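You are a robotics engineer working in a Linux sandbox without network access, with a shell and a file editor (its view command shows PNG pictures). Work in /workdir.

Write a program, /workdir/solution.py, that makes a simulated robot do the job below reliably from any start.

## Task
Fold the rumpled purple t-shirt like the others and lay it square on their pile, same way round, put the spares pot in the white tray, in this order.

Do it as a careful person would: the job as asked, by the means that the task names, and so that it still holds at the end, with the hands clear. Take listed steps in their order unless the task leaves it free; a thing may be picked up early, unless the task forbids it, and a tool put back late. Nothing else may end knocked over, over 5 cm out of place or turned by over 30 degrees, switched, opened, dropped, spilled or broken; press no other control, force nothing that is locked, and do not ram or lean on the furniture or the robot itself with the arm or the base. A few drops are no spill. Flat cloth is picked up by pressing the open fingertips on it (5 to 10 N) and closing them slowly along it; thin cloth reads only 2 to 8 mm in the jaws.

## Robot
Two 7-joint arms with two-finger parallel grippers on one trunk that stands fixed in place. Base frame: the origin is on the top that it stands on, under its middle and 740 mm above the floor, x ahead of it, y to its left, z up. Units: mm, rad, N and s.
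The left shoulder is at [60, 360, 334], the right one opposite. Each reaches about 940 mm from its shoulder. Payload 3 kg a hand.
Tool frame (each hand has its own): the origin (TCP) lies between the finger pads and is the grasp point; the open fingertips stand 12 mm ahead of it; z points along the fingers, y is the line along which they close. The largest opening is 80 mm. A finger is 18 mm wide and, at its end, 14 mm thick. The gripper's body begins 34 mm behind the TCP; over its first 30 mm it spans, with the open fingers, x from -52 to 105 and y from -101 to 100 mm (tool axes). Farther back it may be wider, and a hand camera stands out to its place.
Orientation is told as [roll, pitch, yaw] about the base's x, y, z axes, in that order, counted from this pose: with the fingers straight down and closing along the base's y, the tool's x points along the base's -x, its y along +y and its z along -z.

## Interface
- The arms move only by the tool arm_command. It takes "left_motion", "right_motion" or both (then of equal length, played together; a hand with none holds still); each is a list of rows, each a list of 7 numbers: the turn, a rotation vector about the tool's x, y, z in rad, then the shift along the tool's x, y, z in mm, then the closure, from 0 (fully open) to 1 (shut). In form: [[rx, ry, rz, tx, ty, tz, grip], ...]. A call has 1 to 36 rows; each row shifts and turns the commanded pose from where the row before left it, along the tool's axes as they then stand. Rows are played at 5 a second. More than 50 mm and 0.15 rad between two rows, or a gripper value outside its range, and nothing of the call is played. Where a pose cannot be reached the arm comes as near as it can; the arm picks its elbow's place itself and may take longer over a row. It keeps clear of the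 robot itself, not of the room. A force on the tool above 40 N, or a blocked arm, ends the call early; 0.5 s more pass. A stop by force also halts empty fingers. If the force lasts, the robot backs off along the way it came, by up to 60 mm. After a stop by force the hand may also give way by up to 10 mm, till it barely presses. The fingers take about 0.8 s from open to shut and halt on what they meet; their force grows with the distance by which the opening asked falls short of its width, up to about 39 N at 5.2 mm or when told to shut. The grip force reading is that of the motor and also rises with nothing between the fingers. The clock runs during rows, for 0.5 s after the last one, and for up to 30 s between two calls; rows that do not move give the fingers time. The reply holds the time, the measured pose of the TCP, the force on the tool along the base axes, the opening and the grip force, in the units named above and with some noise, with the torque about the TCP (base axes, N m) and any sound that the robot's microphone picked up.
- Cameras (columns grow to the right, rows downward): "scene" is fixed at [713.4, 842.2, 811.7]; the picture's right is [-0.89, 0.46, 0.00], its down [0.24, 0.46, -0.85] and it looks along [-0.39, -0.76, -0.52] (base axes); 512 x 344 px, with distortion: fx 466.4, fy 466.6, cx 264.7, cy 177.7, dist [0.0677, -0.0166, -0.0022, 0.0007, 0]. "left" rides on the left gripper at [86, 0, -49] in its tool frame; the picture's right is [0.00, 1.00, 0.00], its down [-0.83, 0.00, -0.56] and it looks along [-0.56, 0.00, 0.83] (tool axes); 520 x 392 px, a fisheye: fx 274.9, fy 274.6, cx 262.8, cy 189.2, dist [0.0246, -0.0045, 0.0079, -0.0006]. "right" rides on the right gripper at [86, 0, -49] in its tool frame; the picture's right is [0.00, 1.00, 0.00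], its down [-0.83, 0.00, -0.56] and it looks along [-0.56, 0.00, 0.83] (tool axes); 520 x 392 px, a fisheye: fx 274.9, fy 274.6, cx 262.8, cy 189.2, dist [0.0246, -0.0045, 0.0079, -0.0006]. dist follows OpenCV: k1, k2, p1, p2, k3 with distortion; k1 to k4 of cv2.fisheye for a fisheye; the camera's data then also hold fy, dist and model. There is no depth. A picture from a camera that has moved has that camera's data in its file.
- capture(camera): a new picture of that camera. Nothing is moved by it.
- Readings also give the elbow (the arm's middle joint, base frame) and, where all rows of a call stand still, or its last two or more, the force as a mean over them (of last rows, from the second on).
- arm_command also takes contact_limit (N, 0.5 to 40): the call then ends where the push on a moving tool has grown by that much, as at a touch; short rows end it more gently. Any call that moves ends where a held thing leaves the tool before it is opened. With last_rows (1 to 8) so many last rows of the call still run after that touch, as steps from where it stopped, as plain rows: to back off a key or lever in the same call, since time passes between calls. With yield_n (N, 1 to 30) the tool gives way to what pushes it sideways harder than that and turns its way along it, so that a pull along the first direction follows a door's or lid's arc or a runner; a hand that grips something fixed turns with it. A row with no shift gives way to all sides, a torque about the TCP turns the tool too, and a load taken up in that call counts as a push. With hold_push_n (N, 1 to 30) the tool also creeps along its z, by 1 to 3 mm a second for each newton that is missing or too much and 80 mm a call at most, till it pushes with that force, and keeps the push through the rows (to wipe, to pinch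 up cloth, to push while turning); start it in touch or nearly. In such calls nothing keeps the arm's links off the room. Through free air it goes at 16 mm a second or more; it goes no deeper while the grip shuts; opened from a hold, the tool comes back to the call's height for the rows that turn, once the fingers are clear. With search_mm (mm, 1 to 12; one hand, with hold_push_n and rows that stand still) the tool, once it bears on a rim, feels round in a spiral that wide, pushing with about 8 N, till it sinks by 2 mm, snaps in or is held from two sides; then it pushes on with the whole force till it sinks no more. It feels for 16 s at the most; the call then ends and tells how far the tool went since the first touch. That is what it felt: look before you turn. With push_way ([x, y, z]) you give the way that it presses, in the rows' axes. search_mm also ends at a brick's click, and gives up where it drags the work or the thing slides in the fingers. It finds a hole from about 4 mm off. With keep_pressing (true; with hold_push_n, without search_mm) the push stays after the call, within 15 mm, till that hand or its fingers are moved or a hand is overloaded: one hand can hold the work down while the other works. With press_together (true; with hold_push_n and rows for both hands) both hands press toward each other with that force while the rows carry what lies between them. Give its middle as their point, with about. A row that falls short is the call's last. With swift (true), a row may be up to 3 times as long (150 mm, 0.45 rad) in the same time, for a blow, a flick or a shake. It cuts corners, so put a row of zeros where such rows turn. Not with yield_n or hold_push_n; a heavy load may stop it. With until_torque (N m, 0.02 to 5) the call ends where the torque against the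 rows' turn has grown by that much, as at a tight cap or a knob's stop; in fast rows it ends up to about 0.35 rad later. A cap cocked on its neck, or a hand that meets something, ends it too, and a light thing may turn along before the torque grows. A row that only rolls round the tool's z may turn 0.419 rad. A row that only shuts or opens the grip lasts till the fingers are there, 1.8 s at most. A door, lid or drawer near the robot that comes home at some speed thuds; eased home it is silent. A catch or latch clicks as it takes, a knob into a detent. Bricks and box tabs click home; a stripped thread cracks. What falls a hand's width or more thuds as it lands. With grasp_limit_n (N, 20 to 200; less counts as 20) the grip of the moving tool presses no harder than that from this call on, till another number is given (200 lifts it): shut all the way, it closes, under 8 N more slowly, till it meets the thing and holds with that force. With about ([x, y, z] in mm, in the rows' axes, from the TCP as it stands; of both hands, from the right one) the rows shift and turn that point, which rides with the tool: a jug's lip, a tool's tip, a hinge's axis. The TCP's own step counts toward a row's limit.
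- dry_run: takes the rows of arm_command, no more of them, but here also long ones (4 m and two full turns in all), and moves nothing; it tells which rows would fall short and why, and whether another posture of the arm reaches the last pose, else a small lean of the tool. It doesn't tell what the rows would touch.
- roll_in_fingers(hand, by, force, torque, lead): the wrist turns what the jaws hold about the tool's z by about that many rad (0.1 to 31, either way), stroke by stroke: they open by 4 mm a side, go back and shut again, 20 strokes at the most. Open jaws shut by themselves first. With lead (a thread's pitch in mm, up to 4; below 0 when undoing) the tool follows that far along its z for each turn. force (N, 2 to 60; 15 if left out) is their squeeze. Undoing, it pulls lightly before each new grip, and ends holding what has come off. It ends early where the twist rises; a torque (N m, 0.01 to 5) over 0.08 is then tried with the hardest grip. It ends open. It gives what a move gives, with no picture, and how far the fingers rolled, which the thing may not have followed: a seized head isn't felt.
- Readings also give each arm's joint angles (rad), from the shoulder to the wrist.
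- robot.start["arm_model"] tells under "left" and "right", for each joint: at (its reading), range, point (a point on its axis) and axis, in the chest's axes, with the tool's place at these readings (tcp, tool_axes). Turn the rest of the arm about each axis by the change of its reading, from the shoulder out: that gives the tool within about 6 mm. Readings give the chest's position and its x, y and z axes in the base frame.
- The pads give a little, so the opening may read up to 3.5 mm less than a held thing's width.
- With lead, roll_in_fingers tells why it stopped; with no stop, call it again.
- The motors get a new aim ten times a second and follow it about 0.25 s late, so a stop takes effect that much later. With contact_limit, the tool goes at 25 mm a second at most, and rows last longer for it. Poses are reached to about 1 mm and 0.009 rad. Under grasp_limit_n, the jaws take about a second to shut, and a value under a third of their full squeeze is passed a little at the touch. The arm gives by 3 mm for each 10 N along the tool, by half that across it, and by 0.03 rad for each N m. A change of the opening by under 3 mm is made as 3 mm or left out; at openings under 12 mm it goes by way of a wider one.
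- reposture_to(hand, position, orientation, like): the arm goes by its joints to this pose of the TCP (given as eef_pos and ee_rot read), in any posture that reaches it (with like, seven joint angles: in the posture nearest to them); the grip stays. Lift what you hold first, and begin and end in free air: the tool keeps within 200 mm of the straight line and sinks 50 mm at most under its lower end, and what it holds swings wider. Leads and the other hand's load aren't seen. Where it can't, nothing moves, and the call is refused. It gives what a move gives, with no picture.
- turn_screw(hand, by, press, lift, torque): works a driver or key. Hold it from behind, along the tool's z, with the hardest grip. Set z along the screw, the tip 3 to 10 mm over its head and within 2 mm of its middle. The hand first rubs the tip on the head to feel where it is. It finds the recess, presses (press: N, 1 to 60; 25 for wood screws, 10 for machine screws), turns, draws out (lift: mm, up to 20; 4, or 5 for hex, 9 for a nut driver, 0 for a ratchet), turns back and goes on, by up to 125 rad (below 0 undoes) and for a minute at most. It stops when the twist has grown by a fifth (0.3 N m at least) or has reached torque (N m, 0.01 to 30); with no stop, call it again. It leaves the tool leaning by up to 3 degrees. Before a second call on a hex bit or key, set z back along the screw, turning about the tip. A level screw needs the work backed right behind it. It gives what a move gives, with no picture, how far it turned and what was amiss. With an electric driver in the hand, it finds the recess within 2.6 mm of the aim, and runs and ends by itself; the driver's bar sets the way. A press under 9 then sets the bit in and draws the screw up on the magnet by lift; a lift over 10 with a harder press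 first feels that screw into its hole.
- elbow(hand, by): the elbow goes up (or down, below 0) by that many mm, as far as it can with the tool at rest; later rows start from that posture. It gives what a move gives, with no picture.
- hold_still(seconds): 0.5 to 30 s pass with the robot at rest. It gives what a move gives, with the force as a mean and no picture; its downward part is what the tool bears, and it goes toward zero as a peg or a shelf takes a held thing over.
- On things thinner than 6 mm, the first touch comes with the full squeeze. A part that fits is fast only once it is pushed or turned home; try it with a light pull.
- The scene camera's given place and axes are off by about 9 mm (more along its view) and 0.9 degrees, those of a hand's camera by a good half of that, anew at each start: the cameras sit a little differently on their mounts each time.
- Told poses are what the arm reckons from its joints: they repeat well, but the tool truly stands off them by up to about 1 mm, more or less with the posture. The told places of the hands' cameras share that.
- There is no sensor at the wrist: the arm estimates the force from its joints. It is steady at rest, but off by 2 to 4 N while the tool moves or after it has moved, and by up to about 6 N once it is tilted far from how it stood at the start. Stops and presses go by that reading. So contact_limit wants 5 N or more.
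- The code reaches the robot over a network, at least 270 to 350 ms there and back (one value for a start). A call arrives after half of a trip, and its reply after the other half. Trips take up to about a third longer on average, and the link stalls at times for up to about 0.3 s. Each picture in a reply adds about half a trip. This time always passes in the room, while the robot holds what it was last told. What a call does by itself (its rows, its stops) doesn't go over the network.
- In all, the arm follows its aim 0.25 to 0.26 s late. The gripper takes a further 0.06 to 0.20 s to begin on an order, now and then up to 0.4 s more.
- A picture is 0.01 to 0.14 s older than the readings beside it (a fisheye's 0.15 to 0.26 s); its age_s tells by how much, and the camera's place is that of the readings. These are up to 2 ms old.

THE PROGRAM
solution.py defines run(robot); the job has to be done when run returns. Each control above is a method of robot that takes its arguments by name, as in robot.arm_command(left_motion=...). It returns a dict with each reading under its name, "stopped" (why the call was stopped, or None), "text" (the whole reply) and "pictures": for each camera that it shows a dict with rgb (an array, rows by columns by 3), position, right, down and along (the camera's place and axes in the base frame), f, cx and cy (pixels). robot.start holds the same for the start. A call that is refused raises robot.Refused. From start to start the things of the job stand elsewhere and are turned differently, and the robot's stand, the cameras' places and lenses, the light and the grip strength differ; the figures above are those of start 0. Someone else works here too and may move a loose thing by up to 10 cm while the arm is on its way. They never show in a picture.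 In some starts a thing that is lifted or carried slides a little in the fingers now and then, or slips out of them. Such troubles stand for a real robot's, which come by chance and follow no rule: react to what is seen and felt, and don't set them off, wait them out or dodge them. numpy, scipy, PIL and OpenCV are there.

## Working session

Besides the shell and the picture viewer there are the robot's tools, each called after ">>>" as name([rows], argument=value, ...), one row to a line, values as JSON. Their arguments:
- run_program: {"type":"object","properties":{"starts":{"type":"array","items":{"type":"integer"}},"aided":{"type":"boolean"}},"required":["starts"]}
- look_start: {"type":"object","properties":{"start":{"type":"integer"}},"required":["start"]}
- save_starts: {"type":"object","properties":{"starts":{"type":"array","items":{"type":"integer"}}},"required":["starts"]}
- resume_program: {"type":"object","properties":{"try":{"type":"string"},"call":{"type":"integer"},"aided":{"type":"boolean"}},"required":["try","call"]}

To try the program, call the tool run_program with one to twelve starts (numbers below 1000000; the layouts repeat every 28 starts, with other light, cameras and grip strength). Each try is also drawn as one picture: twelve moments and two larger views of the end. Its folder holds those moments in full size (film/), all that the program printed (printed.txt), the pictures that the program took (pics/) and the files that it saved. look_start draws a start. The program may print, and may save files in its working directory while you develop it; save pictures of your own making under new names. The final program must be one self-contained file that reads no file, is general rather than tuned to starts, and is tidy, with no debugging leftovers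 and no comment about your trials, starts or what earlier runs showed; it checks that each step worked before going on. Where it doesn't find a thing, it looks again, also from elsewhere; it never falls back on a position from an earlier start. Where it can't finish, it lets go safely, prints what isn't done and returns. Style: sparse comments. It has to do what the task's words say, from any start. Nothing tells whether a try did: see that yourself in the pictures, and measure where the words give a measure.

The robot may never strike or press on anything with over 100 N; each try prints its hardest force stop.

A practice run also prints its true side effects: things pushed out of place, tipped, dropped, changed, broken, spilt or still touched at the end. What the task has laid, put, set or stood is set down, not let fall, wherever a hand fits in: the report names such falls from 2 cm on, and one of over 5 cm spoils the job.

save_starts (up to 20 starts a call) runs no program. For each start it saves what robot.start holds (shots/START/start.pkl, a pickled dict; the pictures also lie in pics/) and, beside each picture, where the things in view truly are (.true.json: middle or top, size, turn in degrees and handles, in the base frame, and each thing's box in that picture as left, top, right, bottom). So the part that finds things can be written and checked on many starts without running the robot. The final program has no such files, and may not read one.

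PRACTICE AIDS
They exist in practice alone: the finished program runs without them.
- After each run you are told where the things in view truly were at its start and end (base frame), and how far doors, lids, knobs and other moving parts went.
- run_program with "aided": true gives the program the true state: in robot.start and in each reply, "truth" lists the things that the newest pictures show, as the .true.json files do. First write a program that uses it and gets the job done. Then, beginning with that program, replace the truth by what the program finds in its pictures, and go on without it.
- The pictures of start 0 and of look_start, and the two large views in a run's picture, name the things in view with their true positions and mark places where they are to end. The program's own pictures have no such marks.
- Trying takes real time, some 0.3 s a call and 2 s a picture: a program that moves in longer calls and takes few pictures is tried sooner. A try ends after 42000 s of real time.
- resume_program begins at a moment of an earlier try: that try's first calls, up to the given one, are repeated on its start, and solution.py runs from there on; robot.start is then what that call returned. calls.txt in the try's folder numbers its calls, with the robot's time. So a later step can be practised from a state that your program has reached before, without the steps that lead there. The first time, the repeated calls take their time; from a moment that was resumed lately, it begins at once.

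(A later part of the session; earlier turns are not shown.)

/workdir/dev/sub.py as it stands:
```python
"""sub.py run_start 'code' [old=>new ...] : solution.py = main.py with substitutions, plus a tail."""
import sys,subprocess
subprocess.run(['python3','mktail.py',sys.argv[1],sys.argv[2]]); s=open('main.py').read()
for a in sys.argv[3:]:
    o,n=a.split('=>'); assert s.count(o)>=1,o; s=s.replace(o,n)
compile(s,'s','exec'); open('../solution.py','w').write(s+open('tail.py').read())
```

```bash
cd /workdir/dev; sed -n 420,800p main.py
```

```text
        return None if place is None else project(pic, [*place, z])

    def miss(pic, seen, point):
        d, w = rays(pic, seen), point - pic["position"]
        return (w - d * (d @ w)) / (1 + norm(w) / 400)

    def residuals(x, with_pot):
        r = [x[:3] / 4, x[3:6] / 0.007, [(x[10] - PILE_TOP) / 4]]
        for pic, (pot, heart, edge) in zip(pics, marks):
            pic = remounted(pic, x)
            if pot is not None and with_pot:
                r.append(miss(pic, pot, np.array([*x[6:8], POT_MIDDLE])))
            if heart is not None:
                r.append(miss(pic, heart, x[8:11]))
            if edge is not None:
                r.append((on_plane(pic, edge, 0)[:, 0] - x[11]) / np.sqrt(len(edge) / 2))
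        return np.concatenate(r)

    marks = []
    for pic in pics:
        edge = find_edge(pic)
        marks.append((pixel(pic, find_pot(pic), POT_MIDDLE), pixel(pic, find_heart(pic), PILE_TOP),
                      None if edge is None else project(pic, edge)))
    for with_pot in (True, False):
        x = np.array([0.0] * 6 + [*pics[0]["position"][:2]] * 2 + [PILE_TOP, pics[0]["position"][0]])
        for loss in ("linear", "soft_l1"):
            x = least_squares(residuals, x, loss=loss, f_scale=1.5, x_scale=[5] * 3 + [0.01] * 3 + [50] * 6,
                              args=(with_pot,)).x
        log("   calibrate", x[:3], np.degrees(x[3:6]), x[6:], float(np.abs(residuals(x, with_pot)).max()), ["".join("-+"[m is not None] for m in k) for k in marks])  #D
        if np.abs(residuals(x, with_pot)).max() < 5:
            return x[:6]
    return np.zeros(6)


# ---------------------------------------------------------------- moving

class Arms:
    def __init__(self, robot):
        self.robot, self.reply = robot, robot.start
        self.aim = {hand: self.measured(hand, 0.0) for hand in HANDS}
        self.mount = {hand: np.zeros(6) for hand in HANDS}

    def measured(self, hand, closure):
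        rotation = Rot.from_euler("xyz", self.reply[hand + "_ee_rot"]).as_matrix() @ FINGERS_DOWN
        return np.array(self.reply[hand + "_eef_pos"], float), rotation, closure

    def place(self, hand):
        return self.aim[hand][0]

    def width(self, hand):
        return self.reply[hand + "_width"]

    def holds(self, hand):
        return self.aim[hand][2] == SHUT and self.width(hand) > 1.2

    def look(self, hand):
        reply = self.robot.capture(camera=hand)
        log("   look", hand, [(t.get("own_corners"), t.get("neck"), t.get("corners"), t.get("top_z")) for t in reply.get("truth") or [] if t["name"] == "purple t-shirt"])  #D
        return remounted(reply["pictures"][hand], self.mount[hand])

    def path(self, ways, step):
        at = {hand: self.aim[hand] for hand in HANDS if any(hand in way for way in ways)}
        path = []
        for way in ways:
            legs, rows = {}, way.get("rows", 1)
            for hand, (p, R, g) in at.items():
                goal = (*way.get(hand, ()), None, None, None)
                q, Q, c = (old if new is None else new for old, new in zip((p, R, g), goal))
                twist = Rot.from_matrix(R.T @ Q).as_rotvec()
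                legs[hand] = p, q - p, R, twist, c, g - c
                rows = max(rows, int(np.ceil(max(norm(q - p) / step, norm(twist) / 0.13))))
            for t in np.linspace(0, 1, rows + 1)[1:]:
                at = {hand: (p + t * shift, R @ Rot.from_rotvec(t * twist).as_matrix(), c + (1 - t) * back)
                      for hand, (p, shift, R, twist, c, back) in legs.items()}
                path.append(at)
        return path

    def go(self, *ways, step=45.0, **options):
        """Moves through ways, each {hand: (place, rotation, closure), "rows": least number of rows}.

        Parts that are None or left out stay. Returns whether a contact_limit ended the move.
        """
        path, resumes_left = self.path(ways, step) if any(ways) else [], 3
        while path:
            part, path, motions = path[:36], path[36:], {}
            held = [hand for hand in part[0] if self.holds(hand) and all(at[hand][2] == SHUT for at in part)]
            for hand in part[0]:
                motions[hand + "_motion"] = rows_between([self.aim[hand]] + [at[hand] for at in part])
            self.reply = self.robot.arm_command(**motions, **options)
            ended = self.reply["stopped"] or ("out of reach" in self.reply["text"] and "out of reach")
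            for hand, goal in part[-1].items():
                actual = self.measured(hand, goal[2])
                log(f"  {hand[0]} n={len(part)} t={self.reply['clock']}", actual[0], "off", actual[0] - goal[0], "w", self.width(hand), "F", self.reply[hand + "_force"], "q", np.round(self.reply[hand + "_joint angles"], 1))  #D
                drifted = abs(goal[0][2]) > 30 and norm(actual[0] - goal[0]) > 2.5
                self.aim[hand] = actual if ended or drifted else goal
            if ended:  #D
                log("   TEXT", ended, [l for l in self.reply["text"].split("\n") if "joints allow" not in l and not l.startswith(("left_", "right_", "chest", "clock"))])  #D
            if not all(self.holds(hand) for hand in held):
                raise Setback("what was held slipped from the fingers")
            if self.reply["stopped"] and "contact_limit" in options:
                return True
            row = self.row_to_resume(len(part))
            if row and resumes_left:
                resumes_left -= 1
                self.aim.update({hand: self.measured(hand, goal[2]) for hand, goal in part[row - 1].items()})
                path = self.path([part[row - 1]], 15) + part[row:] + path
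            elif self.reply["stopped"] or any(norm(self.place(hand) - at[0]) > 25 for hand, at in part[-1].items()):
                raise Blocked(f"a move ended early ({ended})")
        return False

    def row_to_resume(self, rows):
        """Where to go on after a passing jolt on the table top, or after the arms just failed to clear each other."""
        jolt = re.search(r"row (\d+) \((\w+) hand\): the force on the tool passed", self.reply["stopped"] or "")
        if jolt and 0 < self.place(jolt[2])[2] < 32 and norm(self.reply[jolt[2] + "_force"]) < 15:
            return int(jolt[1])
        near = re.search(r"row (\d+): the arm would meet the other arm; short by ([\d.]+) mm", self.reply["text"])
        if near and int(near[1]) < rows and float(near[2]) < 15 and not self.reply["stopped"]:
            return int(near[1]) + 1

    def reaches(self, hand, places, Q):
        rows = rows_between([self.aim[hand]] + [(p, Q, self.aim[hand][2]) for p in places])
        return "every row is in reach" in self.robot.dry_run(**{hand + "_motion": rows})["text"]

    def settle(self, hand, p, Q, closure=None, swing=0.0):
        """Goes by the joints to a pose, with the wrist unwound and the elbow up or swung outward."""
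        side, p = 1 if hand == "left" else -1, np.asarray(p, float)
        base = -side * np.arctan2(*(p - 210 * Q[:, 2] - SHOULDER[hand])[1::-1])
        roll = side * np.arctan2(-Q[0, 1], Q[1, 1])
        guess = [base - swing, swing / 2, swing, 2.1, -swing / 2, 1.3, base + roll - 2 * np.pi * (roll > 1.8)]
        like = joints_for(self.robot.start["arm_model"][hand], p - self.robot.start["chest position"], Q, guess)
        try:
            self.reply = self.robot.reposture_to(
                hand=hand, position=[float(x) for x in p], like=[float(x) for x in like],
                orientation=[float(x) for x in Rot.from_matrix(Q @ FINGERS_DOWN).as_euler("xyz")])
        except self.robot.Refused as refusal:
            raise Setback(f"a pose is out of reach ({refusal})") from None
        log(f"  {hand[0]} settle t={self.reply['clock']}", self.reply[hand + "_eef_pos"], "q", np.round(self.reply[hand + "_joint angles"], 1), "dev", float(np.abs(like - self.reply[hand + "_joint angles"]).max()), self.reply["stopped"])  #D
        if self.reply["stopped"]:
            self.aim[hand] = self.measured(hand, self.aim[hand][2])
            raise Setback(f"a move ended early ({self.reply['stopped']})")
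        self.aim[hand] = p, Q, self.aim[hand][2]
        if closure is not None and closure != self.aim[hand][2]:
            self.go({hand: (None, None, closure)})

    def pinch(self, spots, inward, z=12.3, slide=0.0):
        """Presses the open fingertips on the cloth and closes them; an empty hand tries again farther in."""
        ajar = {hand: self.aim[hand][2] for hand in spots}
        empty = list(spots)
        for deeper in (0, 7, 14):
            def level(height, rows):
                return {"rows": rows, **{hand: ([*(spots[hand] + deeper * inward), height],) for hand in empty}}
            try:
                self.go(level(42, 1), level(21, 2), level(z, 3),
                        {"rows": 6 if slide else 3,
                         **{hand: ([*(spots[hand] + (deeper + slide) * inward), z], None, SHUT) for hand in empty}})
            except Blocked:
                pass
            empty = [hand for hand in spots if not 2 < self.width(hand) < 16]
            if not empty:
                return
            log("   EMPTY", empty)  #D
            self.go({hand: (self.place(hand) + 10 * UP, None, ajar[hand]) for hand in empty}, level(50, 2))
        self.go({hand: (None, None, ajar[hand]) for hand in spots},
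                {hand: ([*spot, 130],) for hand, spot in spots.items()})
        raise Missed("the fingers caught no cloth")

    def release(self, away):
        """Opens the fingers and slips them off the cloth, each hand along its level direction."""
        def step(along, up, closure):
            return {hand: (self.place(hand) + [*(along * way), up], None, closure) for hand, way in away.items()}
        self.go(step(0, 2, 0.85), step(10, 9, 0.78), step(20, 22, 0.65), step(24, 38, 0.5))


# ---------------------------------------------------------------- the job

class Job:
    def __init__(self, robot):
        self.arms = Arms(robot)
        self.pile = self.heart = self.edge = self.side = self.end = self.axis = self.collar = None

    def at(self, x, y, z):
        """A place given from the table's front edge and from the pile's end of the free stretch."""
        return np.array([self.edge + x, self.end + y, z], float)

    def search(self, hand, find, spots, what):
        for spot in spots:
            self.arms.settle(hand, *overhead(spot))
            found = find(self.arms.look(hand))
            if found is not None:
                return found
        raise Setback(f"{what} was not found")

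    def shirt_outline(self, y, z, short=0):
        spots = [self.at(-111, y, 430), self.at(-90, y - 60, 470), self.at(-140, y + 40, 470)]
        return self.search("left", lambda pic: find_shirt(pic, self.side - short, z), spots, "the shirt")

    def survey(self):
        """Calibrates the hands' cameras and measures the pile, the table's edge and the free stretch."""
        arms = self.arms
        arms.go({hand: ([max(arms.place(hand)[0], 400), arms.place(hand)[1], 350], None, AJAR) for hand in HANDS},
                {"left": overhead([370, 200, 470], 6), "right": overhead([370, -300, 480], 6)})
        pics = {hand: [arms.look(hand)] for hand in HANDS}
        heart = find_heart(pics["left"][0])
        if heart is None:
            heart = self.search("left", find_heart, [[350, y, 450] for y in (450, 250, 50)], "the pile")
        y = heart[1]
        for left, right in ((([400, y - 150, 300], tool(-165, 5)), ([400, y - 745, 300], tool(165, 5))),
                            (([440, y - 20, 300], tool(-80, 25, 10)), ([440, y - 785, 300], tool(80, 25, -5))),
                            (overhead([heart[0] + 50, y, 400]), overhead([360, y - 740, 420]))):
            arms.go({"left": left, "right": right})
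            for hand in HANDS:
                pics[hand].append(arms.look(hand))
        for hand in HANDS:
            arms.mount[hand] = calibrate(pics[hand])
            pics[hand] = [remounted(pic, arms.mount[hand]) for pic in pics[hand]]
        edges = [edge for edge in map(find_edge, pics["left"] + pics["right"]) if edge is not None]
        if not edges:
            edges = [self.search("left", find_edge, [[380, y - k, 400] for k in (100, 300)], "the table's edge")]
        self.edge = np.median(np.concatenate(edges)[:, 0])
        self.measure_pile(heart)
        self.side = self.pile.origin[1] - 97
        tray, pot = find_tray(pics["right"][-1]), find_pot(pics["right"][-1])
        things = [tray.at(u, v)[1] for u in (-62, 62) for v in (-47, 47)] if tray else []
        things += [pot[1] + 19] if pot is not None and pot[0] > 150 else []
        self.end = self.side - np.clip(self.side - 460 - max(things, default=self.side), 5, 15)
        log("survey edge", self.edge, "pile", self.pile.origin, self.pile.U, "side", self.side, "end", self.end, "pot", pot, "mount", {h: m.tolist() for h, m in arms.mount.items()})  #D

    def measure_pile(self, near):
        def find(pic):
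            heart, pile = find_heart(pic), find_pile(pic)
            log("   pile", heart, pile and (pile[0].origin.round(1), round(pile[1]), round(pile[2])))  #D
            if heart is not None and self.pile and norm(heart - self.heart) < 6:
                return self.pile, self.heart
            return pile and (pile[0], heart)
        spots = [[near[0] + x, near[1] + y, z] for x, y, z in ((50, 0, 400), (80, -40, 470), (20, 40, 470))]
        self.pile, self.heart = self.search("left", find, spots, "the pile")

    def hang(self):
        """Lifts the shirt by a sleeve, so that the opposite corner of the hem hangs lowest."""
        arms = self.arms
        arms.settle("right", self.at(89, -705, 280), tool(90, 20, 30), 0.0)
        spots = [self.at(-101, -260, 430), self.at(-81, -420, 380), self.at(-141, -160, 430)]
        corner, inward = self.search("left", lambda pic: find_cuff(find_shirt(pic, self.side)), spots, "a sleeve")[0]
        Q = pointing(-UP, np.array([*inward, 0]) * (1 if inward[1] > 0 else -1))
        arms.go({"left": ([*(corner + 14 * inward), 170], Q)})
        outline = find_shirt(arms.look("left"), self.side)
        cuff = find_cuff(outline)
        log("cuff", corner, inward, cuff and cuff[0][0], outline is not None and farthest(outline, -inward))  #D
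        if cuff and norm(cuff[0][0] - corner) < 30:
            corner, inward = cuff[0]
        elif outline is None or norm(farthest(outline, -inward) - corner) > 15:
            raise Missed("the sleeve is not where it was")
        spot = corner + 14 * inward
        arms.go({"left": ([*spot, 90],)})
        arms.pinch({"left": spot}, inward)
        top = np.array([self.edge - 81, max(self.end - 340, -100), 660])
        arms.go({"left": ([*spot, 150],)}, {"left": (top, tool(-90, 0, -30))})

    def take_hem(self):
        arms, top, lines = self.arms, self.arms.place("left"), []
        for azimuth, lean, away, z in ((55, 60, 180, 190), (0, 70, 130, 204)):
            place = [*(top[:2] + away * heading(azimuth - 90)), z]
            arms.go({"right": (place, turn(UP, azimuth) @ tool(90, 0, lean), 0.0)})
            lines.append(lowest_ray(arms.look("right")))
        corner, doubt = crossing(lines)
        log("lowest", corner, doubt)  #D
        if doubt > 12 or norm((corner - top)[:2]) > 110:
            raise Missed("the shirt's lowest corner was not found")
        if not 440 < top[2] - corner[2] < 560:
            raise Setback("the shirt does not hang by its diagonal")
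        grip = corner + 16 * UP
        arms.go({"right": (grip - [0, 70, 0], tool(90, 0, 90))}, {"right": (grip,), "rows": 3},
                {"right": (None, None, SHUT)})
        if not arms.holds("right"):
            arms.go({"right": (None, None, 0.0)}, {"right": (grip + [40, -150, 30], tool(90, 0, 70))})
            raise Missed("the hem was missed")

    def lay_diagonal(self):
        """Lays the shirt down between the hands, which leaves the other sleeve on the far side."""
        arms = self.arms
        half = norm(arms.place("left") - arms.place("right")) / 2 - 4
        start = (arms.place("left") + arms.place("right")) / 2
        slant = half * np.array([0, *heading(15)])
        ways = []
        for t in np.linspace(0, 1, 5)[1:]:
            middle = start + t * (self.at(-41, -445, 330) + slant - start)
            line = half * np.array([0, *heading(90 - 75 * t)])
            ways.append({"left": (middle + line, tool(-90, 30 * t, -30 * (1 - t))),
                         "right": (middle - line, tool(90, 30 * t, 90 * (1 - t)))})
        arms.go(*ways)
        arms.go({hand: (arms.place(hand) - 60 * UP,) for hand in HANDS},
                {hand: within_reach(hand, arms.place(hand) - [150, 0, 190], yaw, 30)
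                 for hand, yaw in zip(HANDS, (-90, 90))},
                {"left": within_reach("left", self.at(-241, -220, 130), -90, 30),
                 "right": within_reach("right", self.at(-251, -445, 80), 90, 25)}, step=40)
        arms.go({"left": (None, None, AJAR)}, {"left": (arms.place("left") + [60, 0, 100],)})

    def take_sleeve(self):
        arms = self.arms
        for spot in (self.at(-101, -255, 420), self.at(-60, -230, 330)):
            arms.go({"left": overhead(spot)})
            cuff = find_cuff(find_shirt(arms.look("left"), self.side))
            if cuff:
                break
        else:
            raise Setback("the second sleeve does not show")
        corner, inward = cuff[1]
        log("sleeve", corner, inward)  #D
        arms.go({"left": ([*(corner + 17 * inward), 100], tool(-90))})
        arms.pinch({"left": corner + 17 * inward}, inward)

    def spread(self):
        """Hangs the shirt by one side, draws it over the edge on to the table and folds that side in."""
        arms = self.arms

        def both(xl, zl, xr, zr, pitch_l=30, pitch_r=20, yl=-83):
            return {"left": within_reach("left", self.at(xl, yl, zl), -90, pitch_l),
                    "right": within_reach("right", self.at(xr, -405, zr), 90, pitch_r)}
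        arms.go({"left": ([*arms.place("left")[:2], 120],)},
                both(-21, 560, -21, 453), both(80, 530, 90, 423), both(89, 227, 104, 120))
        arms.go(both(-221, 227, -168, 120), both(-225, 135, -207, 34, 30, 20), step=35)
        arms.go(both(-174, 125, -201, 33, 25, 25, -90), both(-108, 82, -190, 31, 25, 25, -101),
                both(-62, 27, -179, 23, 15, 25, -108), step=25)
        arms.release({hand: heading(-10) for hand in HANDS})
        arms.go({"left": (arms.place("left") + 80 * UP,), "right": (self.at(-110, -440, 130),)})
        arms.settle("right", self.at(-1, -620, 220), tool(90, 10))

    def measure_shirt(self):
        """The spread shirt's frame, the far corner of its hem, and where the far fold is to run at hem and chest."""
        outline = self.shirt_outline(-223, 4)
        hem = farthest(outline, heading(-50))
        along = 85.0
        for _ in range(3):
            neck = Frame(farthest(outline, heading(along - 12)), heading(along)).at(-4, -52)
            along = bearing(neck - hem) - bearing((SHIRT_LENGTH, SHIRT_HALF_WIDTH))
        shirt = Frame(neck, heading(along))
        u, v = shirt.of(outline)
        log("shirt neck", neck, "hem", hem, "diag", norm(neck - hem), "axis", bearing(shirt.U), "near v", [round(v[np.abs(u - k) < 10].min()) for k in range(-390, 0, 60) if (np.abs(u - k) < 10).any()])  #D
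        if abs(norm(neck - hem) - np.hypot(SHIRT_LENGTH, SHIRT_HALF_WIDTH)) > 35 or abs(v.min() + 92) > 35:
            raise Setback("the shirt did not spread out flat")
        hem_fold, fold = (min(v[np.abs(u + k) < 25].min() + STRIP_WIDTH, 82) for k in (370, 80))
        return shirt, hem, hem_fold - TAPER, fold

    def take_tip(self, tip):
        """Grips the cuff that hangs over the table's edge near a guessed corner, and returns where."""
        arms, way = self.arms, unit([-0.7, -0.7, 0])
        steep, side, level = map(pointing, ([-0.5, -0.7, -0.4], [-0.35, -0.9, -0.25], [-0.5, -0.85, -0.1]))
        for bite in (12, 18, 24):
            lines = []
            for offset, Q in (([121, 60, 125], steep), ([90, 10, 5], side), ([52, 28, 12], level)):
                arms.go({"left": (tip + offset, Q)})
                lines.append(tip_ray(arms.look("left"), tip))
            seen, doubt = crossing(lines)
            log("tip", tip, seen, float(doubt), [(o + d * (tip[0] - o[0]) / d[0]).round().tolist() for o, d in lines])  #D
            if doubt > 6 or abs(seen[0] - tip[0]) > 25:
                eye, sight = lines[1]
                seen = eye + sight * (tip[0] - eye[0]) / sight[0]
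            grip = seen + [0, -14, bite]
            arms.go({"left": (grip - 70 * way, level)}, {"left": (grip + 3 * way, pointing(way)), "rows": 4},
                    {"left": (None, None, SHUT)})
            if arms.holds("left"):
                return grip
            arms.go({"left": (None, None, 0.0)}, {"left": (grip - 70 * way, level)}, {"left": (tip + [125, 30, 5],)})
        raise Setback("the hanging sleeve was missed")

    def fold_far_side(self):
        """Takes the sleeve that hangs over the table's edge and the hem's corner, and folds them in."""
        arms = self.arms
        shirt, hem, hem_fold, fold = self.measure_shirt()
        flat = shirt.at(*SLEEVE_TIP)
        tip = np.array([self.edge + 9, flat[1], self.edge + 3 - flat[0]])
        corner = hem + 11 * shirt.U - 5 * shirt.V
        corner[0] = min(corner[0], self.edge + 3)
        arms.go({"left": ([tip[0] + 121, tip[1] + 85, 200], tool(40, 20), 0.0),
                 "right": ([*corner, 90], tool(90), 0.62)})
        grip = self.take_tip(tip)
        try:
            arms.pinch({"right": corner}, unit(shirt.U - shirt.V))
        except Missed:
            raise Setback("the hem's corner was missed") from None
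        corner = arms.place("right")[:2]
```

```bash
cd /workdir/dev; sed -n 800,1090p main.py; cat build.sh lv.sh lp.sh lr.sh
```

```text
        corner = arms.place("right")[:2]
        goal = shirt.at(-399, 2 * hem_fold + 35 - shirt.of(corner)[1])

        def arc(angle, aside, higher=0):
            down, out = (-grip[2] - 12) * heading(angle)
            return np.array([self.edge + 3 + out, grip[1] + aside, higher - down])
        u, v = shirt.of(np.array([self.edge + 4 - grip[2], grip[1]]))
        v, last = 2 * fold + 23 - v, [-0.31, -0.85, -0.42]
        log("far fold", float(hem_fold), float(fold), "release", float(u), float(v))  #D

        def hem_at(share, z, pitch=0):
            return within_reach("right", np.array([*(corner + share * (goal - corner)), z]), 90, pitch, 60)
        arms.go({"left": (arc(10, 0),), "right": hem_at(0, 21)},
                {"left": (arc(40, 0), pointing([-0.6, -0.8, 0], spin=25))},
                {"left": (arc(85, 0), pointing([-0.5, -0.85, -0.1], spin=65))},
                {"left": (arc(130, 3), pointing([-0.3, -0.9, -0.3], spin=110)), "right": hem_at(0.05, 27)},
                {"left": (arc(170, 14, 10), pointing(last, spin=155)), "right": hem_at(0.23, 38)},
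                {"left": (shirt.at(u, 98, 124), pointing(last, spin=180)), "right": hem_at(0.47, 46)},
                {"left": (shirt.at(u, 49 + v / 2, 114), pointing(last, spin=198)), "right": hem_at(0.73, 41, -8)},
                {"left": (shirt.at(u, v, 82), pointing(last, spin=215)), "right": hem_at(1, 26, -15)},
                step=35)
        arms.go({"left": (None, None, 0.5)}, {"left": (arms.place("left") - 50 * unit(last),)})
        arms.release({"right": -shirt.V})
        arms.go({"left": (self.at(-31, -88, 220), pointing(last, spin=170), AJAR),
                 "right": (self.at(-41, -500, 140), tool(70, 10))})
        arms.settle("right", self.at(-21, -660, 220), tool(20, 10))

    def fold_in_half(self):
        """Takes the hem with both hands and lays it on the shoulders."""
        arms = self.arms
        outline = self.shirt_outline(-223, 8)
        strip = Frame((0, 0), heading(90))
        for _ in range(3):
            u, v = strip.of(outline)
            bands = [(u > u.min() + 30) & (u < u.min() + 90), (u > u.max() - 120) & (u < u.max() - 60)]
            low, high = (strip.at(u[band].mean(), (v[band].min() + v[band].max()) / 2) for band in bands)
            strip = Frame(low, high - low)
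        u, v = strip.of(outline)
        hem, top = u[np.abs(v) < 10].min(), u.max()
        log("strip", strip.origin, bearing(strip.U), "hem", hem, u.min(), "top", top, "sides", [(round(v[np.abs(u - k) < 10].min()), round(v[np.abs(u - k) < 10].max())) for k in np.arange(hem + 20, top - 20, 60)])  #D
        if abs(top - hem - SHIRT_LENGTH) > 45 or not 130 < np.ptp(v) < 235:
            raise Setback("the shirt's sides are not folded in")
        self.axis, self.collar = strip.U, strip.at(top, 0)
        far, near = sorted(HANDS, key=lambda hand: norm(SHOULDER[hand][:2] - strip.at(top / 2, 0)))
        sides = v[(u > hem + 12) & (u < hem + 40)]
        across = {near: sides.min() + np.interp(np.ptp(sides), (146, 154), (12, 20)), far: sides.max() - 15}
        across[near] += np.clip(SHOULDER[far][0] + 210 - strip.at(hem, across[near])[0], 0, 18)
        across[far] += np.clip(across[near] + 130 - across[far], 0, 7)
        start = {hand: max(u[np.abs(v - across[hand]) < 6].min() + 15, hem + 7) for hand in HANDS}
        log("hem grips", across, start)  #D

        def both(share, z, closure=None, outward=0):
            goal = 2 * (top - FOLDED_LENGTH) - 8
            posture = {near: leaning(-strip.V, np.interp(share, (0.05, 0.7), (-12, 2))), far: leaning(strip.V, 30)}
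            return {hand: (strip.at(u + share * (goal - 2 * u), across[hand] + outward, z), posture[hand], closure)
                    for hand, u in start.items()}
        above = both(0.25, 100)
        arms.settle(near, *above[near], swing=0.5)
        arms.settle(far, above[far][0] + [140, -70, 60], above[far][1])
        arms.go(both(0.15, 60, 0.45), both(0, 45), step=27)
        try:
            arms.pinch({hand: strip.at(start[hand], across[hand]) for hand in HANDS}, strip.U, 15.5)
            arms.go(both(0.05, 50), both(0.25, 100), both(0.52, 128), both(0.83, 95), both(1, 48), step=27)
            arms.go({hand: (None, None, 0.45) for hand in HANDS}, both(1, 90, outward=15))
        finally:
            if not any(arms.holds(hand) for hand in HANDS):
                arms.go({far: (arms.place(far) + [130, 0, 50],), near: (self.at(-140, -220, 110),)},
                        {hand: (self.at(60 if hand == far else -110, y, 140),) for hand, y in zip(HANDS, (-110, -410))})

    def measure_packet(self):
        """The folded shirt's frame, from the middle of its fold, and its outline in that frame."""
        outline = self.shirt_outline(-160, 12, 15)
        packet = Frame(outline.mean(0), self.axis)
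        u, v = packet.of(outline)
        sides = v[u < u.min() + 50]
        middle = (sides.min() + sides.max()) / 2
        packet = Frame(packet.at(u[np.abs(v - middle) < 60].min(), middle), self.axis)
        u, v = packet.of(outline)
        log("packet", packet.origin, "length", packet.of(self.collar)[0] + SLIP, "extent", u.min(), u.max(), "sides", [(round(v[np.abs(u - k) < 10].min()), round(v[np.abs(u - k) < 10].max())) for k in np.arange(20, u.max() - 10, 35)])  #D
        return packet, u, v

    def lay_on_pile(self):
        """Lifts the packet by its fold, lets it hang straight and lays it down the other way up, collar first."""
        arms = self.arms
        arms.settle("right", self.at(50, -400, 170), leaning(Frame((0, 0), self.axis).V, 35), 0.3)
        self.measure_pile(self.heart)
        packet, u, v = self.measure_packet()
        length, spread = packet.of(self.collar)[0] + SLIP, max(np.ptp(v[u < 50]) / 2 - np.mean(INSET), 57)
        if abs(length - FOLDED_LENGTH) > 35 or not 170 < np.ptp(u) < 260 or not 140 < np.ptp(v) < 235:
            raise Setback("the shirt did not fold in half")
        aside = (INSET[0] - INSET[1]) / 2
        bite = {"left": u[np.abs(v - aside + spread) < 10].min() + 6, "right": u[np.abs(v - aside - spread) < 10].min()}
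        middle, lead = (bite["left"] + bite["right"]) / 2, bite["left"] - bite["right"]
        pile, level = self.pile, PILE_TOP + length
        left_lean = np.interp(norm(packet.origin - SHOULDER["left"][:2]), (420, 540), (-10, 9))

        def pair(centre, along, pitch=0, lead=0, slope=0, lean=40, closure=None):
            """Both hands on the fold, the left leading along cloth that slopes from the vertical."""
            f = Frame((0, 0), along)
            P = turn(np.cross(UP, [*f.U, 0]), pitch)
            up, ahead = lead / 2 * heading(slope)
            centre, apart = centre + f.at(0, aside, 0), f.at(ahead, -spread, up)
            return {"left": (centre + apart, P @ leaning(-f.V, left_lean), closure),
                    "right": (centre - apart, P @ leaning(f.V, lean), closure)}
        over = pair(packet.at(middle, 0, 80), packet.U, -8, lead, 90, closure=AJAR)
        arms.settle("left", over["left"][0] + [40, 0, 60], over["left"][1])
        arms.go(over)
        try:
            arms.pinch({hand: over[hand][0][:2] for hand in HANDS}, packet.U, 16.5, 22)
        except Missed:
            arms.go({"right": (self.at(50, -400, 170),)})
            raise
        rise, hanging = 0.0, Frame(pile.at(122, 255), heading(5))
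        arms.go(pair(packet.at(middle + 30, 0, 50), packet.U, 0, lead, 90),
                pair(packet.at(55, 0, 150) + [40, 0, 0], heading(75)),
                pair(pile.at(135, 265, level + 6), heading(55), 10, rise))
        arms.go(pair(hanging.at(0, 0, level + 35), hanging.U, 10, rise), {"rows": 4})
        corner = find_corner(arms.look("left"), hanging, level + 35 - 190)
        short = 0 if corner is None else spread + np.mean(INSET) + 5 - corner
        rise += np.clip(0.5 * (short - np.clip(short, -3, 3)), -10, 10)
        log("hang lead", lead, "rise", rise, "corner", corner, "short", short, "spread", spread)  #D

        def laying(share, height, pitch, slope, lean, closure=None):
            centre = pile.at((share - 0.5) * length, 0, PILE_TOP + height * length)
            return pair(centre, pile.U, pitch, rise, slope, lean, closure)
        arms.go(pair(pile.at(52, 85, level + 35), pile.U, 35, rise), laying(0.38, 1.11, 50, 0, 38),
                laying(0.11, 1.02, 60, 0, 38))
        arms.go(laying(0.11, 0.87, 60, 0, 38), laying(0.25, 0.74, 55, 10, 38), laying(0.53, 0.49, 48, 30, 38),
                laying(0.76, 0.28, 42, 50, 40), laying(0.885, 0.13, 38, 80, 40))
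        arms.go({hand: (None, None, 0.55) for hand in HANDS}, laying(1.06, 0.3, 35, 80, 45),
                {"right": (pile.at(152, 285, 220),), "left": (pile.at(162, -35, 220), tool(-70, 35))})

    def check_pile(self):
        self.arms.settle("right", *overhead(self.at(-111, -640, 420)))
        spots = [self.pile.at(u, v, z) for u, v, z in ((65, 0, 410), (100, 40, 470))]
        pile, length, width = self.search("left", lambda pic: find_pile(pic, PILE_TOP + 18), spots, "the finished pile")
        log("final", pile.origin, pile.U, float(length), float(width), "from", self.pile.origin)  #D
        size = np.array([length - FOLDED_LENGTH, width - FOLDED_WIDTH])
        if norm(pile.origin - self.pile.origin) > 20 or pile.U @ self.pile.U < 0.98 or np.abs(size).max() > 25:
            raise Setback("it does not lie square on the pile")

    def fold_shirt(self):
        """A missed grasp is repeated; after any other setback on the table, the folding starts afresh once."""
        def perform(*steps):
            for step in steps:
                log("STEP", step.__name__)  #D
                for _ in range(2):
                    with suppress(Missed):
                        step()
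                        break
                    log("MISSED")  #D
                else:
                    step()
        folding = (self.hang, self.take_hem, self.lay_diagonal, self.take_sleeve, self.spread, self.fold_far_side,
                   self.fold_in_half)
        try:
            perform(*folding)
        except Setback as setback:
            print(f"Starting the shirt afresh, because {setback}.")
            self.let_go()
            perform(*folding)
        perform(self.lay_on_pile, self.check_pile)

    def look_for(self, find, what):
        spots = [(-111, -640, 420), (-171, -520, 480), (-171, -780, 480), (-91, -760, 380)]
        return self.search("right", find, [self.at(*spot) for spot in spots], what)

    def take_pot(self, pot):
        """Grips the pot, looking again on the way as it may be moved. Returns the height of the grip."""
        arms = self.arms
        for _ in range(4):
            grip = np.array([*pot, POT_GRIP])
            nearer = grip + 5 * unit((SHOULDER["right"] - grip) * [1, 1, 0])
            choices = approaches(grip, (38, 44))[:16] + approaches(grip, (50,))[:8]
            reachable = (Q for Q in choices if arms.reaches("right", [grip - 110 * Q[:, 2], grip, nearer], Q))
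            Q = next(reachable, choices[16])
            arms.settle("right", grip - 110 * Q[:, 2] + 15 * UP, Q, 0.0)
            seen = find_pot(arms.look("right"))
            log("pot", pot, seen, bearing(-Q[:2, 2]), float(np.degrees(np.arccos(-Q[2, 2]))))  #D
            if seen is None:
                raise Missed("the pot is not where it was")
            moved, pot = norm(seen - pot), seen
            if moved < 15:
                break
        arms.go({"right": ([*pot, POT_GRIP] - 55 * Q[:, 2],)})
        seen = find_pot(arms.look("right"))
        log("pot close", seen)  #D
        if seen is None or norm(seen - pot) > 12:
            raise Missed("the pot is not where it was")
        if arms.go({"right": ([*seen, POT_GRIP],), "rows": 4}, contact_limit=10):
            raise Missed("something is in the way of the pot")
        arms.go({"right": (None, None, SHUT)}, {"rows": 2}, grasp_limit_n=20)
        if not 28 < arms.width("right") < 42:
            raise Missed("the pot was missed")
        return arms.place("right")[2]

    def carry_pot(self, tray):
        """Takes the pot low over the table, round the right arm's base, to above the tray."""
        start, Q0, _ = self.arms.aim["right"]
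        goal = tray.at(0, 0, start[2] + 36)
        base, Q1 = SHOULDER["right"], approaches(goal, (38,))[0]
        (r0, a0), (r1, a1) = ((norm((p - base)[:2]), bearing(p - base)) for p in (start, goal))
        twist, ways = Rot.from_matrix(Q0.T @ Q1).as_rotvec(), []
        for t in np.linspace(0, 1, 9):
            radius = max(r0 + t * (r1 - r0), min(235, r0 + 400 * t, r1 + 400 * (1 - t)))
            place = base[:2] + radius * heading(a0 + t * (a1 - a0))
            z = np.interp(norm(place - tray.origin), (180, 230), (goal[2], start[2] + 14))
            ways.append({"right": ([*place, z], Q0 @ Rot.from_rotvec(t * twist).as_matrix())})
        self.arms.go(*ways, step=25)
        return ways

    def set_pot_down(self, z, leeway=np.inf):
        """Lowers the pot till it stands and lets go, unless it meets something more than the leeway above z."""
        arms = self.arms
        p, Q, _ = arms.aim["right"]
        if arms.go({"right": ([*p[:2], z - 2],), "rows": 6}, contact_limit=6) and arms.place("right")[2] > z + leeway:
            arms.go({"right": (p,)})
            return False
        log("placed at", arms.reply["right_eef_pos"])  #D
        arms.go({"right": (None, None, AJAR)}, {"rows": 2})
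        arms.go({"right": (arms.place("right") - 15 * Q[:, 2] + 25 * UP,), "rows": 3},
                {"right": (p - 90 * Q[:, 2] + 60 * UP,)})
        return True

    def stow_pot(self):
        arms, wary = self.arms, True
        for tries_left in range(5, -1, -1):
            tray, pot = self.look_for(find_tray, "the tray"), self.look_for(find_pot, "the pot")
            arms.settle("right", *overhead(tray.at(0, 0, 330)))
            tray = find_tray(arms.look("right")) or tray
            u, v = tray.of(pot)
            log("STEP pot", pot, tray.origin, u, v)  #D
            if abs(u) < 52 and abs(v) < 37:
                return
            if not tries_left:
                raise Setback("the pot could not be carried over")
            height = POT_GRIP
            try:
                height = self.take_pot(pot)
                ways = self.carry_pot(tray)
                if wary and not find_tray(arms.look("right"), tray) or not self.set_pot_down(height + 4, 10):
                    wary = False
                    arms.go(*ways[::-1], step=25)
                    self.set_pot_down(height)
            except Setback as setback:
                log("SETBACK", setback)  #D
                p, Q, _ = arms.aim["right"]
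                if arms.holds("right") and arms.width("right") > 28:
                    self.set_pot_down(height)
                else:
                    arms.go({"right": (None, None, 0.0)}, {"right": (p - 110 * Q[:, 2] + 30 * UP,)})

    def let_go(self):
        """Lowers what is held, opens the fingers and takes the hands up and apart."""
        arms = self.arms
        high = {hand: arms.place(hand) for hand in HANDS if arms.holds(hand) and arms.place(hand)[2] > 120}
        with suppress(Setback):
            arms.go({hand: ([min(x, self.edge - 120), y, 120],) for hand, (x, y, _) in high.items()}, contact_limit=12)
        for hand in sorted(HANDS, key=lambda hand: -arms.place(hand)[0]):
            p, Q, _ = arms.aim[hand]
            clear = np.array([self.edge + 135, p[1] + 30, p[2]]) if p[2] < 0 else p - 25 * Q[:, 2]
            with suppress(Setback):
                arms.go({hand: (p + 10 * UP, None, AJAR)}, {hand: (clear + 10 * UP,)},
                        {hand: ([*clear[:2], max(clear[2] + 10, 90)],)})
            with suppress(Setback):
                arms.settle(hand, *overhead(self.at(-90, 40 if hand == "left" else -640, 450)))


def run(robot):
    job = Job(robot)
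    try:
        job.survey()
    except Setback as setback:
        print(f"Not done: neither the shirt nor the pot, because {setback}.")
        return
    for task, name in ((job.fold_shirt, "folding the shirt on to the pile"), (job.stow_pot, "stowing the pot")):
        try:
            task()
            log("RESULT done", name)  #D
        except Setback as setback:
            log("RESULT FAILED", name, setback)  #D
            print(f"Not done: {name}, because {setback}.")
            job.let_go()
#!/bin/bash
# build.sh [tail.py] : development build; build.sh final : without the #D lines
cd /workdir/dev
if [ "$1" = final ]; then grep -v '#D$' main.py > ../solution.py; else cat main.py $1 > ../solution.py; fi
python3 -m py_compile ../solution.py && rm -rf ../__pycache__; wc -l ../solution.py
#!/bin/bash
# lv.sh run_start [old=>new ...] : lay_on_pile variant, with the right hand's view after the first lift
r=$1; shift
python3 sub.py $r "job.measure_pile = lambda near: None; log('STEP lay_on_pile'); job.lay_on_pile(); log('STEP check_pile'); job.check_pile()" '        corner = find_corner(=>        self.peek("right")
        corner = find_corner(' "$@"
#!/bin/bash
# lp.sh run_start [old=>new ...] : only the pinch of lay_on_pile and the first lift
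r=$1; shift
python3 sub.py $r "job.measure_pile = lambda near: None; log('STEP lay_on_pile'); job.lay_on_pile()" '        rise, hanging = 0.0, Frame(pile.at(122, 255), heading(5))
=>        arms.go(pair(packet.at(middle + 30, 0, 70), packet.U, 0, lead, 90, closure=None, lean=LEAN)); self.peek("right"); return
' 'lead, 90, closure=AJAR)=>lead, 90, LEAN, closure=AJAR)' 'POT_MIDDLE, POT_GRIP = 17.0, 25.0=>POT_MIDDLE, POT_GRIP, LEAN = 17.0, 25.0, 40' "$@"
#!/bin/bash
# lr.sh run : grip widths and the true end of a lay_on_pile variant
python3 - "$@" <<'P'
import sys,glob,re,numpy as np
for d in [x for a in sys.argv[1:] for x in sorted(glob.glob('/workdir/runs/%s_start*'%a))]:
    t=open(d+'/log.txt').read(); s=t[t.index('\npacket'):]; py=185 if float(re.search(r"side (\S+)",t)[1])<200 else 485
    L=re.findall(r"  ([lr]) n=(\d+) t=\S+ (\[.*?\]) off (\[.*?\]) w (\S+) F (\[.*?\])",s)[2:8]
    out=[d[-11:]]+['%s: dz %3.1f Fz %4.1f w %s'%(h,eval(l[0][3])[2],eval(l[0][5])[2],'>'.join(x[4] for x in l)) for h in 'lr' for l in [[x for x in L if x[0]==h]]]
    m='STEP check_pile' in t and re.search(r"look left (\[\(.*\)\])",t[t.index('STEP check_pile'):])
    if m:
        own,neck,c,top=eval(m[1])[0]; c=np.array(c)[:,:2]-[276,py]; c=c[np.argsort(np.arctan2(c[:,1],c[:,0]))].astype(int)
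        f=re.search(r"final (\[.*?\]) \[.*?\] (\S+) (\S+)",t); h=re.search(r"rise (\S+) corner (\S+)",t)
        out+=[c.tolist(),'neck',int(neck[0]-276),int(neck[1]-py),'own',[int(py-p[1]) for p in own],'top',top,'rise',h[1],'seen',f and f.groups()[1:]]
    print(*out)
    if 'Error' in t or 'Setback' in t: print('   ',t.strip().split('\n')[-1])
P
```

```bash
cd /workdir/dev; cat fk3.py; echo ------; cat fk7.py | head -80; echo -----; cat lr.py; echo ----; cat fp.py; ls
```

```text
"""Kinematic replay with stubbed perception; prints the worst clearances for each step."""
import sys,os,types,warnings,inspect,glob,re,collections; warnings.simplefilter('ignore')
from fake import *
import cv2
os.chdir('/tmp')
SRC=open('/workdir/dev/main.py').read().replace('packet.of(self.collar)[0] + SLIP,','np.random.uniform(220,238),')
def module():
    M=types.ModuleType('m'); exec(SRC,M.__dict__); M.log=lambda *a:None; return M
def outlines():
    if os.path.exists('/workdir/dev/outl.pkl'): return pickle.load(open('/workdir/dev/outl.pkl','rb'))
    M=module(); O=collections.defaultdict(list)
    for r in sorted(glob.glob('/workdir/runs/0[2-9]?_*/log.txt')):
        t=open(r).read()
        if 'STEP fold_far_side' not in t or not t.count('look left') or r<"/workdir/runs/040" or "survey edge" not in t: continue
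        m=np.array(eval(re.search(r"mount (.*)",t)[1])['left']); e,end=map(float,re.search(r"survey edge (\S+) .* end (\S+)",t).groups())
        F=sorted(glob.glob(r[:-7]+'pics/*_left.png'))[1:]; step=None; k=0
        for l in t.split('\n'):
            if l.startswith('STEP'): step=l[5:]
            if 'look left' in l:
                p=pic(F[k][14:]); k+=1
                if step in('take_sleeve','fold_far_side','fold_in_half','lay_on_pile') and p['position'][2]>400 and p['position'][1]<end-50:
                    O[step].append(M.find_shirt(M.remounted(p,m),end+(-15 if step=="lay_on_pile" else 15),8)-[e,end])
    if not O['lay_on_pile']: O['lay_on_pile'].append(M.find_shirt(pic('018_start3/pics/054_left'),385,12)-[471,388])
    pickle.dump(dict(O),open('/workdir/dev/outl.pkl','wb')); return O
class Rob(Fake):
    def note(s):
        for k,v in s.margins().items():
            kk=(s.step,':'.join(k.split(':')[:(1 if k.startswith('arms') else 2)]))
            if v<s.worst.get(kk,(1e9,))[0]: s.worst[kk]=(v,k,s.n)
    def arm_command(s,left_motion=None,right_motion=None,**kw):
        mo={h:m for h,m in(('left',left_motion),('right',right_motion)) if m}; s.n+=1
        for i in range(len(list(mo.values())[0])):
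            for h,m in mo.items():
                p,R=s.cmd[h]; r=np.array(m[i]); s.cmd[h]=p+R@r[3:6],R@Rot.from_rotvec(r[:3]).as_matrix(); s.g[h]=r[6]
                assert np.linalg.norm(r[3:6])<=50 and np.linalg.norm(r[:3])<=.15,(h,i,r)
                s.q[h]=ik(h,p+R@r[3:6]/2,R@Rot.from_rotvec(r[:3]/2).as_matrix(),s.q[h],3)[0]
                s.q[h],e,er=ik(h,*s.cmd[h],s.q[h],15)
                if e>3 or er>.02:
                    kk=(s.step,h[0]+':reach'); s.worst[kk]=min(s.worst.get(kk,(0,)),(-max(e,er*100),h[0]+':reach',s.n))
            s.note()
        s.say(mo); return s.reply()
    def say(s,hs,w=''):
        if V and re.search(V,s.step): print(s.n,s.step,w,' '.join('%s %s q%s'%(h[0],s.cmd[h][0].round().astype(int).tolist(),s.q[h].round(1).tolist()) for h in hs).replace(', ',','))
    def reposture_to(s,hand,position,orientation,like):
        p,Q=np.array(position),orient(*orientation); rg=np.array(kin.M[hand]['range']); like=np.clip(like,rg[:,0]+.05,rg[:,1]-.05)
        q=ik(hand,p,Q,like,200)[0]
        for _ in range(12):
            n=null(hand,q); q,e,er=ik(hand,p,Q,q+n*np.clip(n@(like-q),-.2,.2),50)
        q=ik(hand,p,Q,q+null(hand,q)*np.random.uniform(-.12,.12),50)[0]
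        q0=s.q[hand]; s.n+=1
        if e>3: s.worst[(s.step,hand[0]+':reach')]=(-e,'settle',s.n)
        for t in np.linspace(0,1,12): s.q[hand]=q0+(q-q0)*t; s.note()
        s.cmd[hand]=p,Q; s.say([hand],'settle'); return s.reply()
    def elbow(s,hand,by):
        z=lambda q:fk(hand,q)[2][3][2]*np.sign(by); z0=z(s.q[hand]); s.n+=1
        for _ in range(80):
            n=null(hand,s.q[hand]); c=[ik(hand,*s.cmd[hand],s.q[hand]+k*n,20) for k in(-.06,.06)]
            q=max([x[0] for x in c if x[1]<2] or [s.q[hand]],key=z)
            if z(q)<z(s.q[hand])+.05 or z(q)-z0>abs(by): break
            s.q[hand]=q; s.note()
        s.say([hand],'elbow'); return s.reply()
def null(h,q):
    a,R,pts,ax=fk(h,q); return np.linalg.svd(np.vstack([np.cross(ax,a-pts).T/300,ax.T]))[2][-1]
def one(n,seed):
    M=module(); f=Rob(n); f.worst={}; f.step='survey'; rng=np.random.default_rng(seed*100+n); O=outlines(); T=f.start['truth'][0]
    py=185 if f.B else 485; job=M.Job(f); pile=M.Frame((278,py-1),(1,0)); edge=rng.uniform(467,474); jit=rng.uniform(-8,8,2)
    def log(*a):
        if a[0]=='STEP': f.step=a[1]
    M.log=log; M.Arms.look=lambda s,h:{'position':np.zeros(3)}; M.remounted=lambda p,m:p; M.calibrate=lambda p:np.zeros(6)
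    M.find_heart=lambda p:np.array([293.,py-2]); M.find_pile=lambda p,t=0:(pile,220,183); M.find_edge=lambda p:np.array([[edge,0,0]]); M.find_tray=lambda p,n=None:None
    M.find_pot=lambda p:np.array([200.,py-97-rng.choice([480,600])])
    def shirt(p,y,z=4):
        if f.step in O:
            o=O[f.step][(seed+n)%len(O[f.step])]+[job.edge,job.end]+jit
            if f.step=='fold_in_half': o[:,0]=o[:,0].min()+(o[:,0]-o[:,0].min())*float(os.environ.get('SQ',0.9))
            return o
    M.find_shirt=shirt; cuff=M.find_cuff; c=np.array(T['own_corners'][3][:2]); i=M.heading(M.bearing(np.array(T['centre'][:2])-c)-4)
    M.find_cuff=lambda o:[(c-9*i,i)]*2 if f.step=='hang' else cuff(o)
    M.lowest_ray=lambda p:None; low=[rng.uniform(-15,40),rng.uniform(-25,40),-508]; M.crossing=lambda l:(job.arms.place('left')+low,1) if len(l)==2 else (l[0][0]+[2,-8,rng.uniform(-8,8)],1); M.tip_ray=lambda p,t:(t,np.ones(3))
    M.find_corner=lambda *a:rng.uniform(80,100); M.X=eval(os.environ.get('X','M.X')) if hasattr(M,'X') else 0
    try: job.survey(); job.fold_shirt()
    except M.Setback as e: print(n,'SETBACK',f.step,e)
    return f.B,f.worst
V=os.environ.get('V')
if __name__=='__main__':
    from multiprocessing import Pool
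    outlines(); ns=list(map(int,sys.argv[1:])) or range(28); W={}
    for n,(B,w) in zip(ns,Pool(1 if V else 2).starmap(one,[(n,int(os.environ.get('SEED',0))) for n in ns])):
        for (st,k),(v,name,c) in w.items():
            if v<W.get((B,st,k),(1e9,))[0]: W[B,st,k]=(v,name,c,n)
    for B in (False,True):
        for st in dict.fromkeys(k[1] for k in W):
            t=' '.join('%s=%.0f(s%d c%d)'%(x[1],x[0],x[3],x[2]) for (b,s_,k),x in W.items() if b==B and s_==st and x[0]<(5 if 'table' in k or 'pile' in k or ':j' in k else 60 if 'arms' in k else 35 if 'side' in k else 20))
            if t: print('AB'[B],st,t)
------
"""Clearances in fold_in_half against the hands' spacing."""
import fk3,sys,os,re
from fk3 import *
def job(n,seed):
    got={}; orig=fk3.module
    def module():
        M=orig(); P=M.Arms.pinch
        def pinch(s,spots,*a,**k):
            if len(spots)==2 and not got: got.update(spots)
            return P(s,spots,*a,**k)
        M.Arms.pinch=pinch; return M
    fk3.module=module; B,w=one(n,seed); fk3.module=orig
    x=sorted(p[0] for p in got.values())
    return 'AB'[B],round(x[1]-x[0]),round(x[0]),round(got['left'][1]),n,' '.join('%s=%.0f(c%d)'%(v[1],v[0],v[2]) for (st,k),v in w.items() if st=='fold_in_half' and v[0]<(5 if 'table' in k or 'pile' in k or ':j' in k else 70 if 'arms' in k else 20))
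if __name__=='__main__':
    from multiprocessing import Pool
    for r in sorted(Pool(2).starmap(job,[(n,s) for n in (0,2,3,9,13,17,25,4,7,14,19,22,24) for s in (0,1)])): print(*r)
-----
import glob,os
from lk import *
def mask(pic,margin):
    grey = cv2.blur(np.asarray(pic["rgb"], np.float32).mean(2), (3, 3))
    cloth = cv2.drawContours(np.zeros(grey.shape, np.uint8), [M.largest_cloth(pic)], 0, 1, -1)
    for patch in M.contours((grey < np.median(grey[cloth > 0]) + margin) & (cloth == 0))[:40]:
        if M.rays(pic, patch[:, 0].astype(float))[:, 2].min() > -0.12:
            cv2.drawContours(cloth, [patch], 0, 1, -1)
    return M.contours(cv2.morphologyEx(cloth, cv2.MORPH_OPEN, np.ones((3, 3))))[0]
def ray(pic,margin):
    lines = M.rays(pic, mask(pic,margin)[:, 0].astype(float))
    return pic["position"], M.unit(lines[lines[:, 2] < lines[:, 2].min() + 0.006].mean(0))
if __name__=='__main__':
    for d in sorted(glob.glob('/workdir/runs/05[6789]_start*')):
        try: get=pics(os.path.basename(d),'right'); P=[get('take_hem',k) for k in (0,1)]
        except Exception: continue
        row=[]
        for m in (40,25,15,5,-100):
            p,e=M.crossing([ray(q,m) for q in P]); row.append('%4.0f %4.0f %4.0f d%4.1f'%(*p,e))
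        print(d[-11:],' | '.join(row))
    ims=[]
    for run in ('058_start93','058_start95'):
      for m in (40,15,5):
        p=pics(run,'right')('take_hem',1); im=p['rgb'][:,:,::-1].copy(); cv2.drawContours(im,[mask(p,m)],0,(0,255,0),1); ims.append(im)
    cv2.imwrite('/tmp/m.png',vz.tile(ims,3))
----
"""fp.py : find_print variants on all pictures over the pile."""
import glob,sys,os,re,numpy as np,cv2
from lk import *
def new(pic,z,T=0.2,K=41,dbg=False):
    blue,red=M.tints(pic)
    warm=cv2.morphologyEx(M.from_above(pic,blue-red,z),cv2.MORPH_BLACKHAT,np.ones((K,K)))>T
    pale=warm|(M.from_above(pic,M.purple(pic),z)<0.1)
    rest=cv2.morphologyEx(pale.astype(np.uint8),cv2.MORPH_CLOSE,np.ones((11,11)))
    if dbg: return rest
    _, labels, stats, _ = cv2.connectedComponentsWithStats(rest)
    for label, (_, _, width, height, area) in enumerate(stats):
        if label and 5000 < area < 11000 and max(width, height) < 140:
            return np.argwhere(labels == label) + [M.GRID_X[0], M.GRID_Y[0]]
def one(d):
    run=os.path.basename(d); get=pics(run); t=open(d+'/log.txt').read(); py=185 if float(re.search(r"side (\S+)",t)[1])<200 else 485
    out=[]
    for step,k,z in [(None,i,41) for i in range(5)]+[('lay_on_pile',0,41),('check_pile',0,59)]:
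        try: p=get(step,k)
        except Exception: continue
        row=[]
        for f in (M.find_print,lambda p,z:new(p,z,0.1,41),lambda p,z:new(p,z,0.13,61),lambda p,z:new(p,z,0.1,61)):
            h=f(p,z)
            if h is None: row.append('%-28s'%'None')
            else:
                c=h-h.mean(0); row.append('%5.1f %5.1f a%5d sk%5.2f %5.2f'%(h[:,0].mean()-276,h[:,1].mean()-py,len(h),np.mean(c[:,0]**3)/c[:,0].std()**3,np.mean(c[:,1]**3)/c[:,1].std()**3))
        out.append('%s %-5s%d '%(run[-2:],str(step)[:5],k)+' | '.join(row))
    return out
if __name__=='__main__':
    from multiprocessing import Pool
    for o in Pool(2).imap(one,sorted(glob.glob('/workdir/runs/057_start*'))+[f'/workdir/runs/056_start{n}' for n in (63,68,71,73)]): print('\n'.join(o))
build.sh
cal.py
cal2.py
cam.py
e1.py
e10.py
e11.py
e12.py
e13.py
e14.py
e2.py
e3.py
e4.py
e5.py
e6.py
e7.py
e8.py
e9.py
exp.txt
fake.py
fin.py
fk.py
fk2.py
fk3.py
fk4.py
fk5.py
fk6.py
fk7.py
fp.py
gw.py
hangview.py
hemc.py
hemv.py
idn.py
kin.py
last.sh
laytail.py
lib0.py
lk.py
lp.sh
lr.py
lr.sh
lv.sh
main.py
main_025.py
main_037.py
main_041.py
main_047.py
main_055.py
main_056.py
main_057.py
main_058.py
mktail.py
mont.py
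outl.pkl
quad.py
show.sh
spread.py
sub.py
t1.py
t2.py
t3.py
t4.py
t5.py
t6.py
t7.py
tail.py
tail_dry.py
tail_dry2.py
tail_pot.py
tail_walk.py
top.py
var.sh
var2.sh
vis.py
vz.py
```

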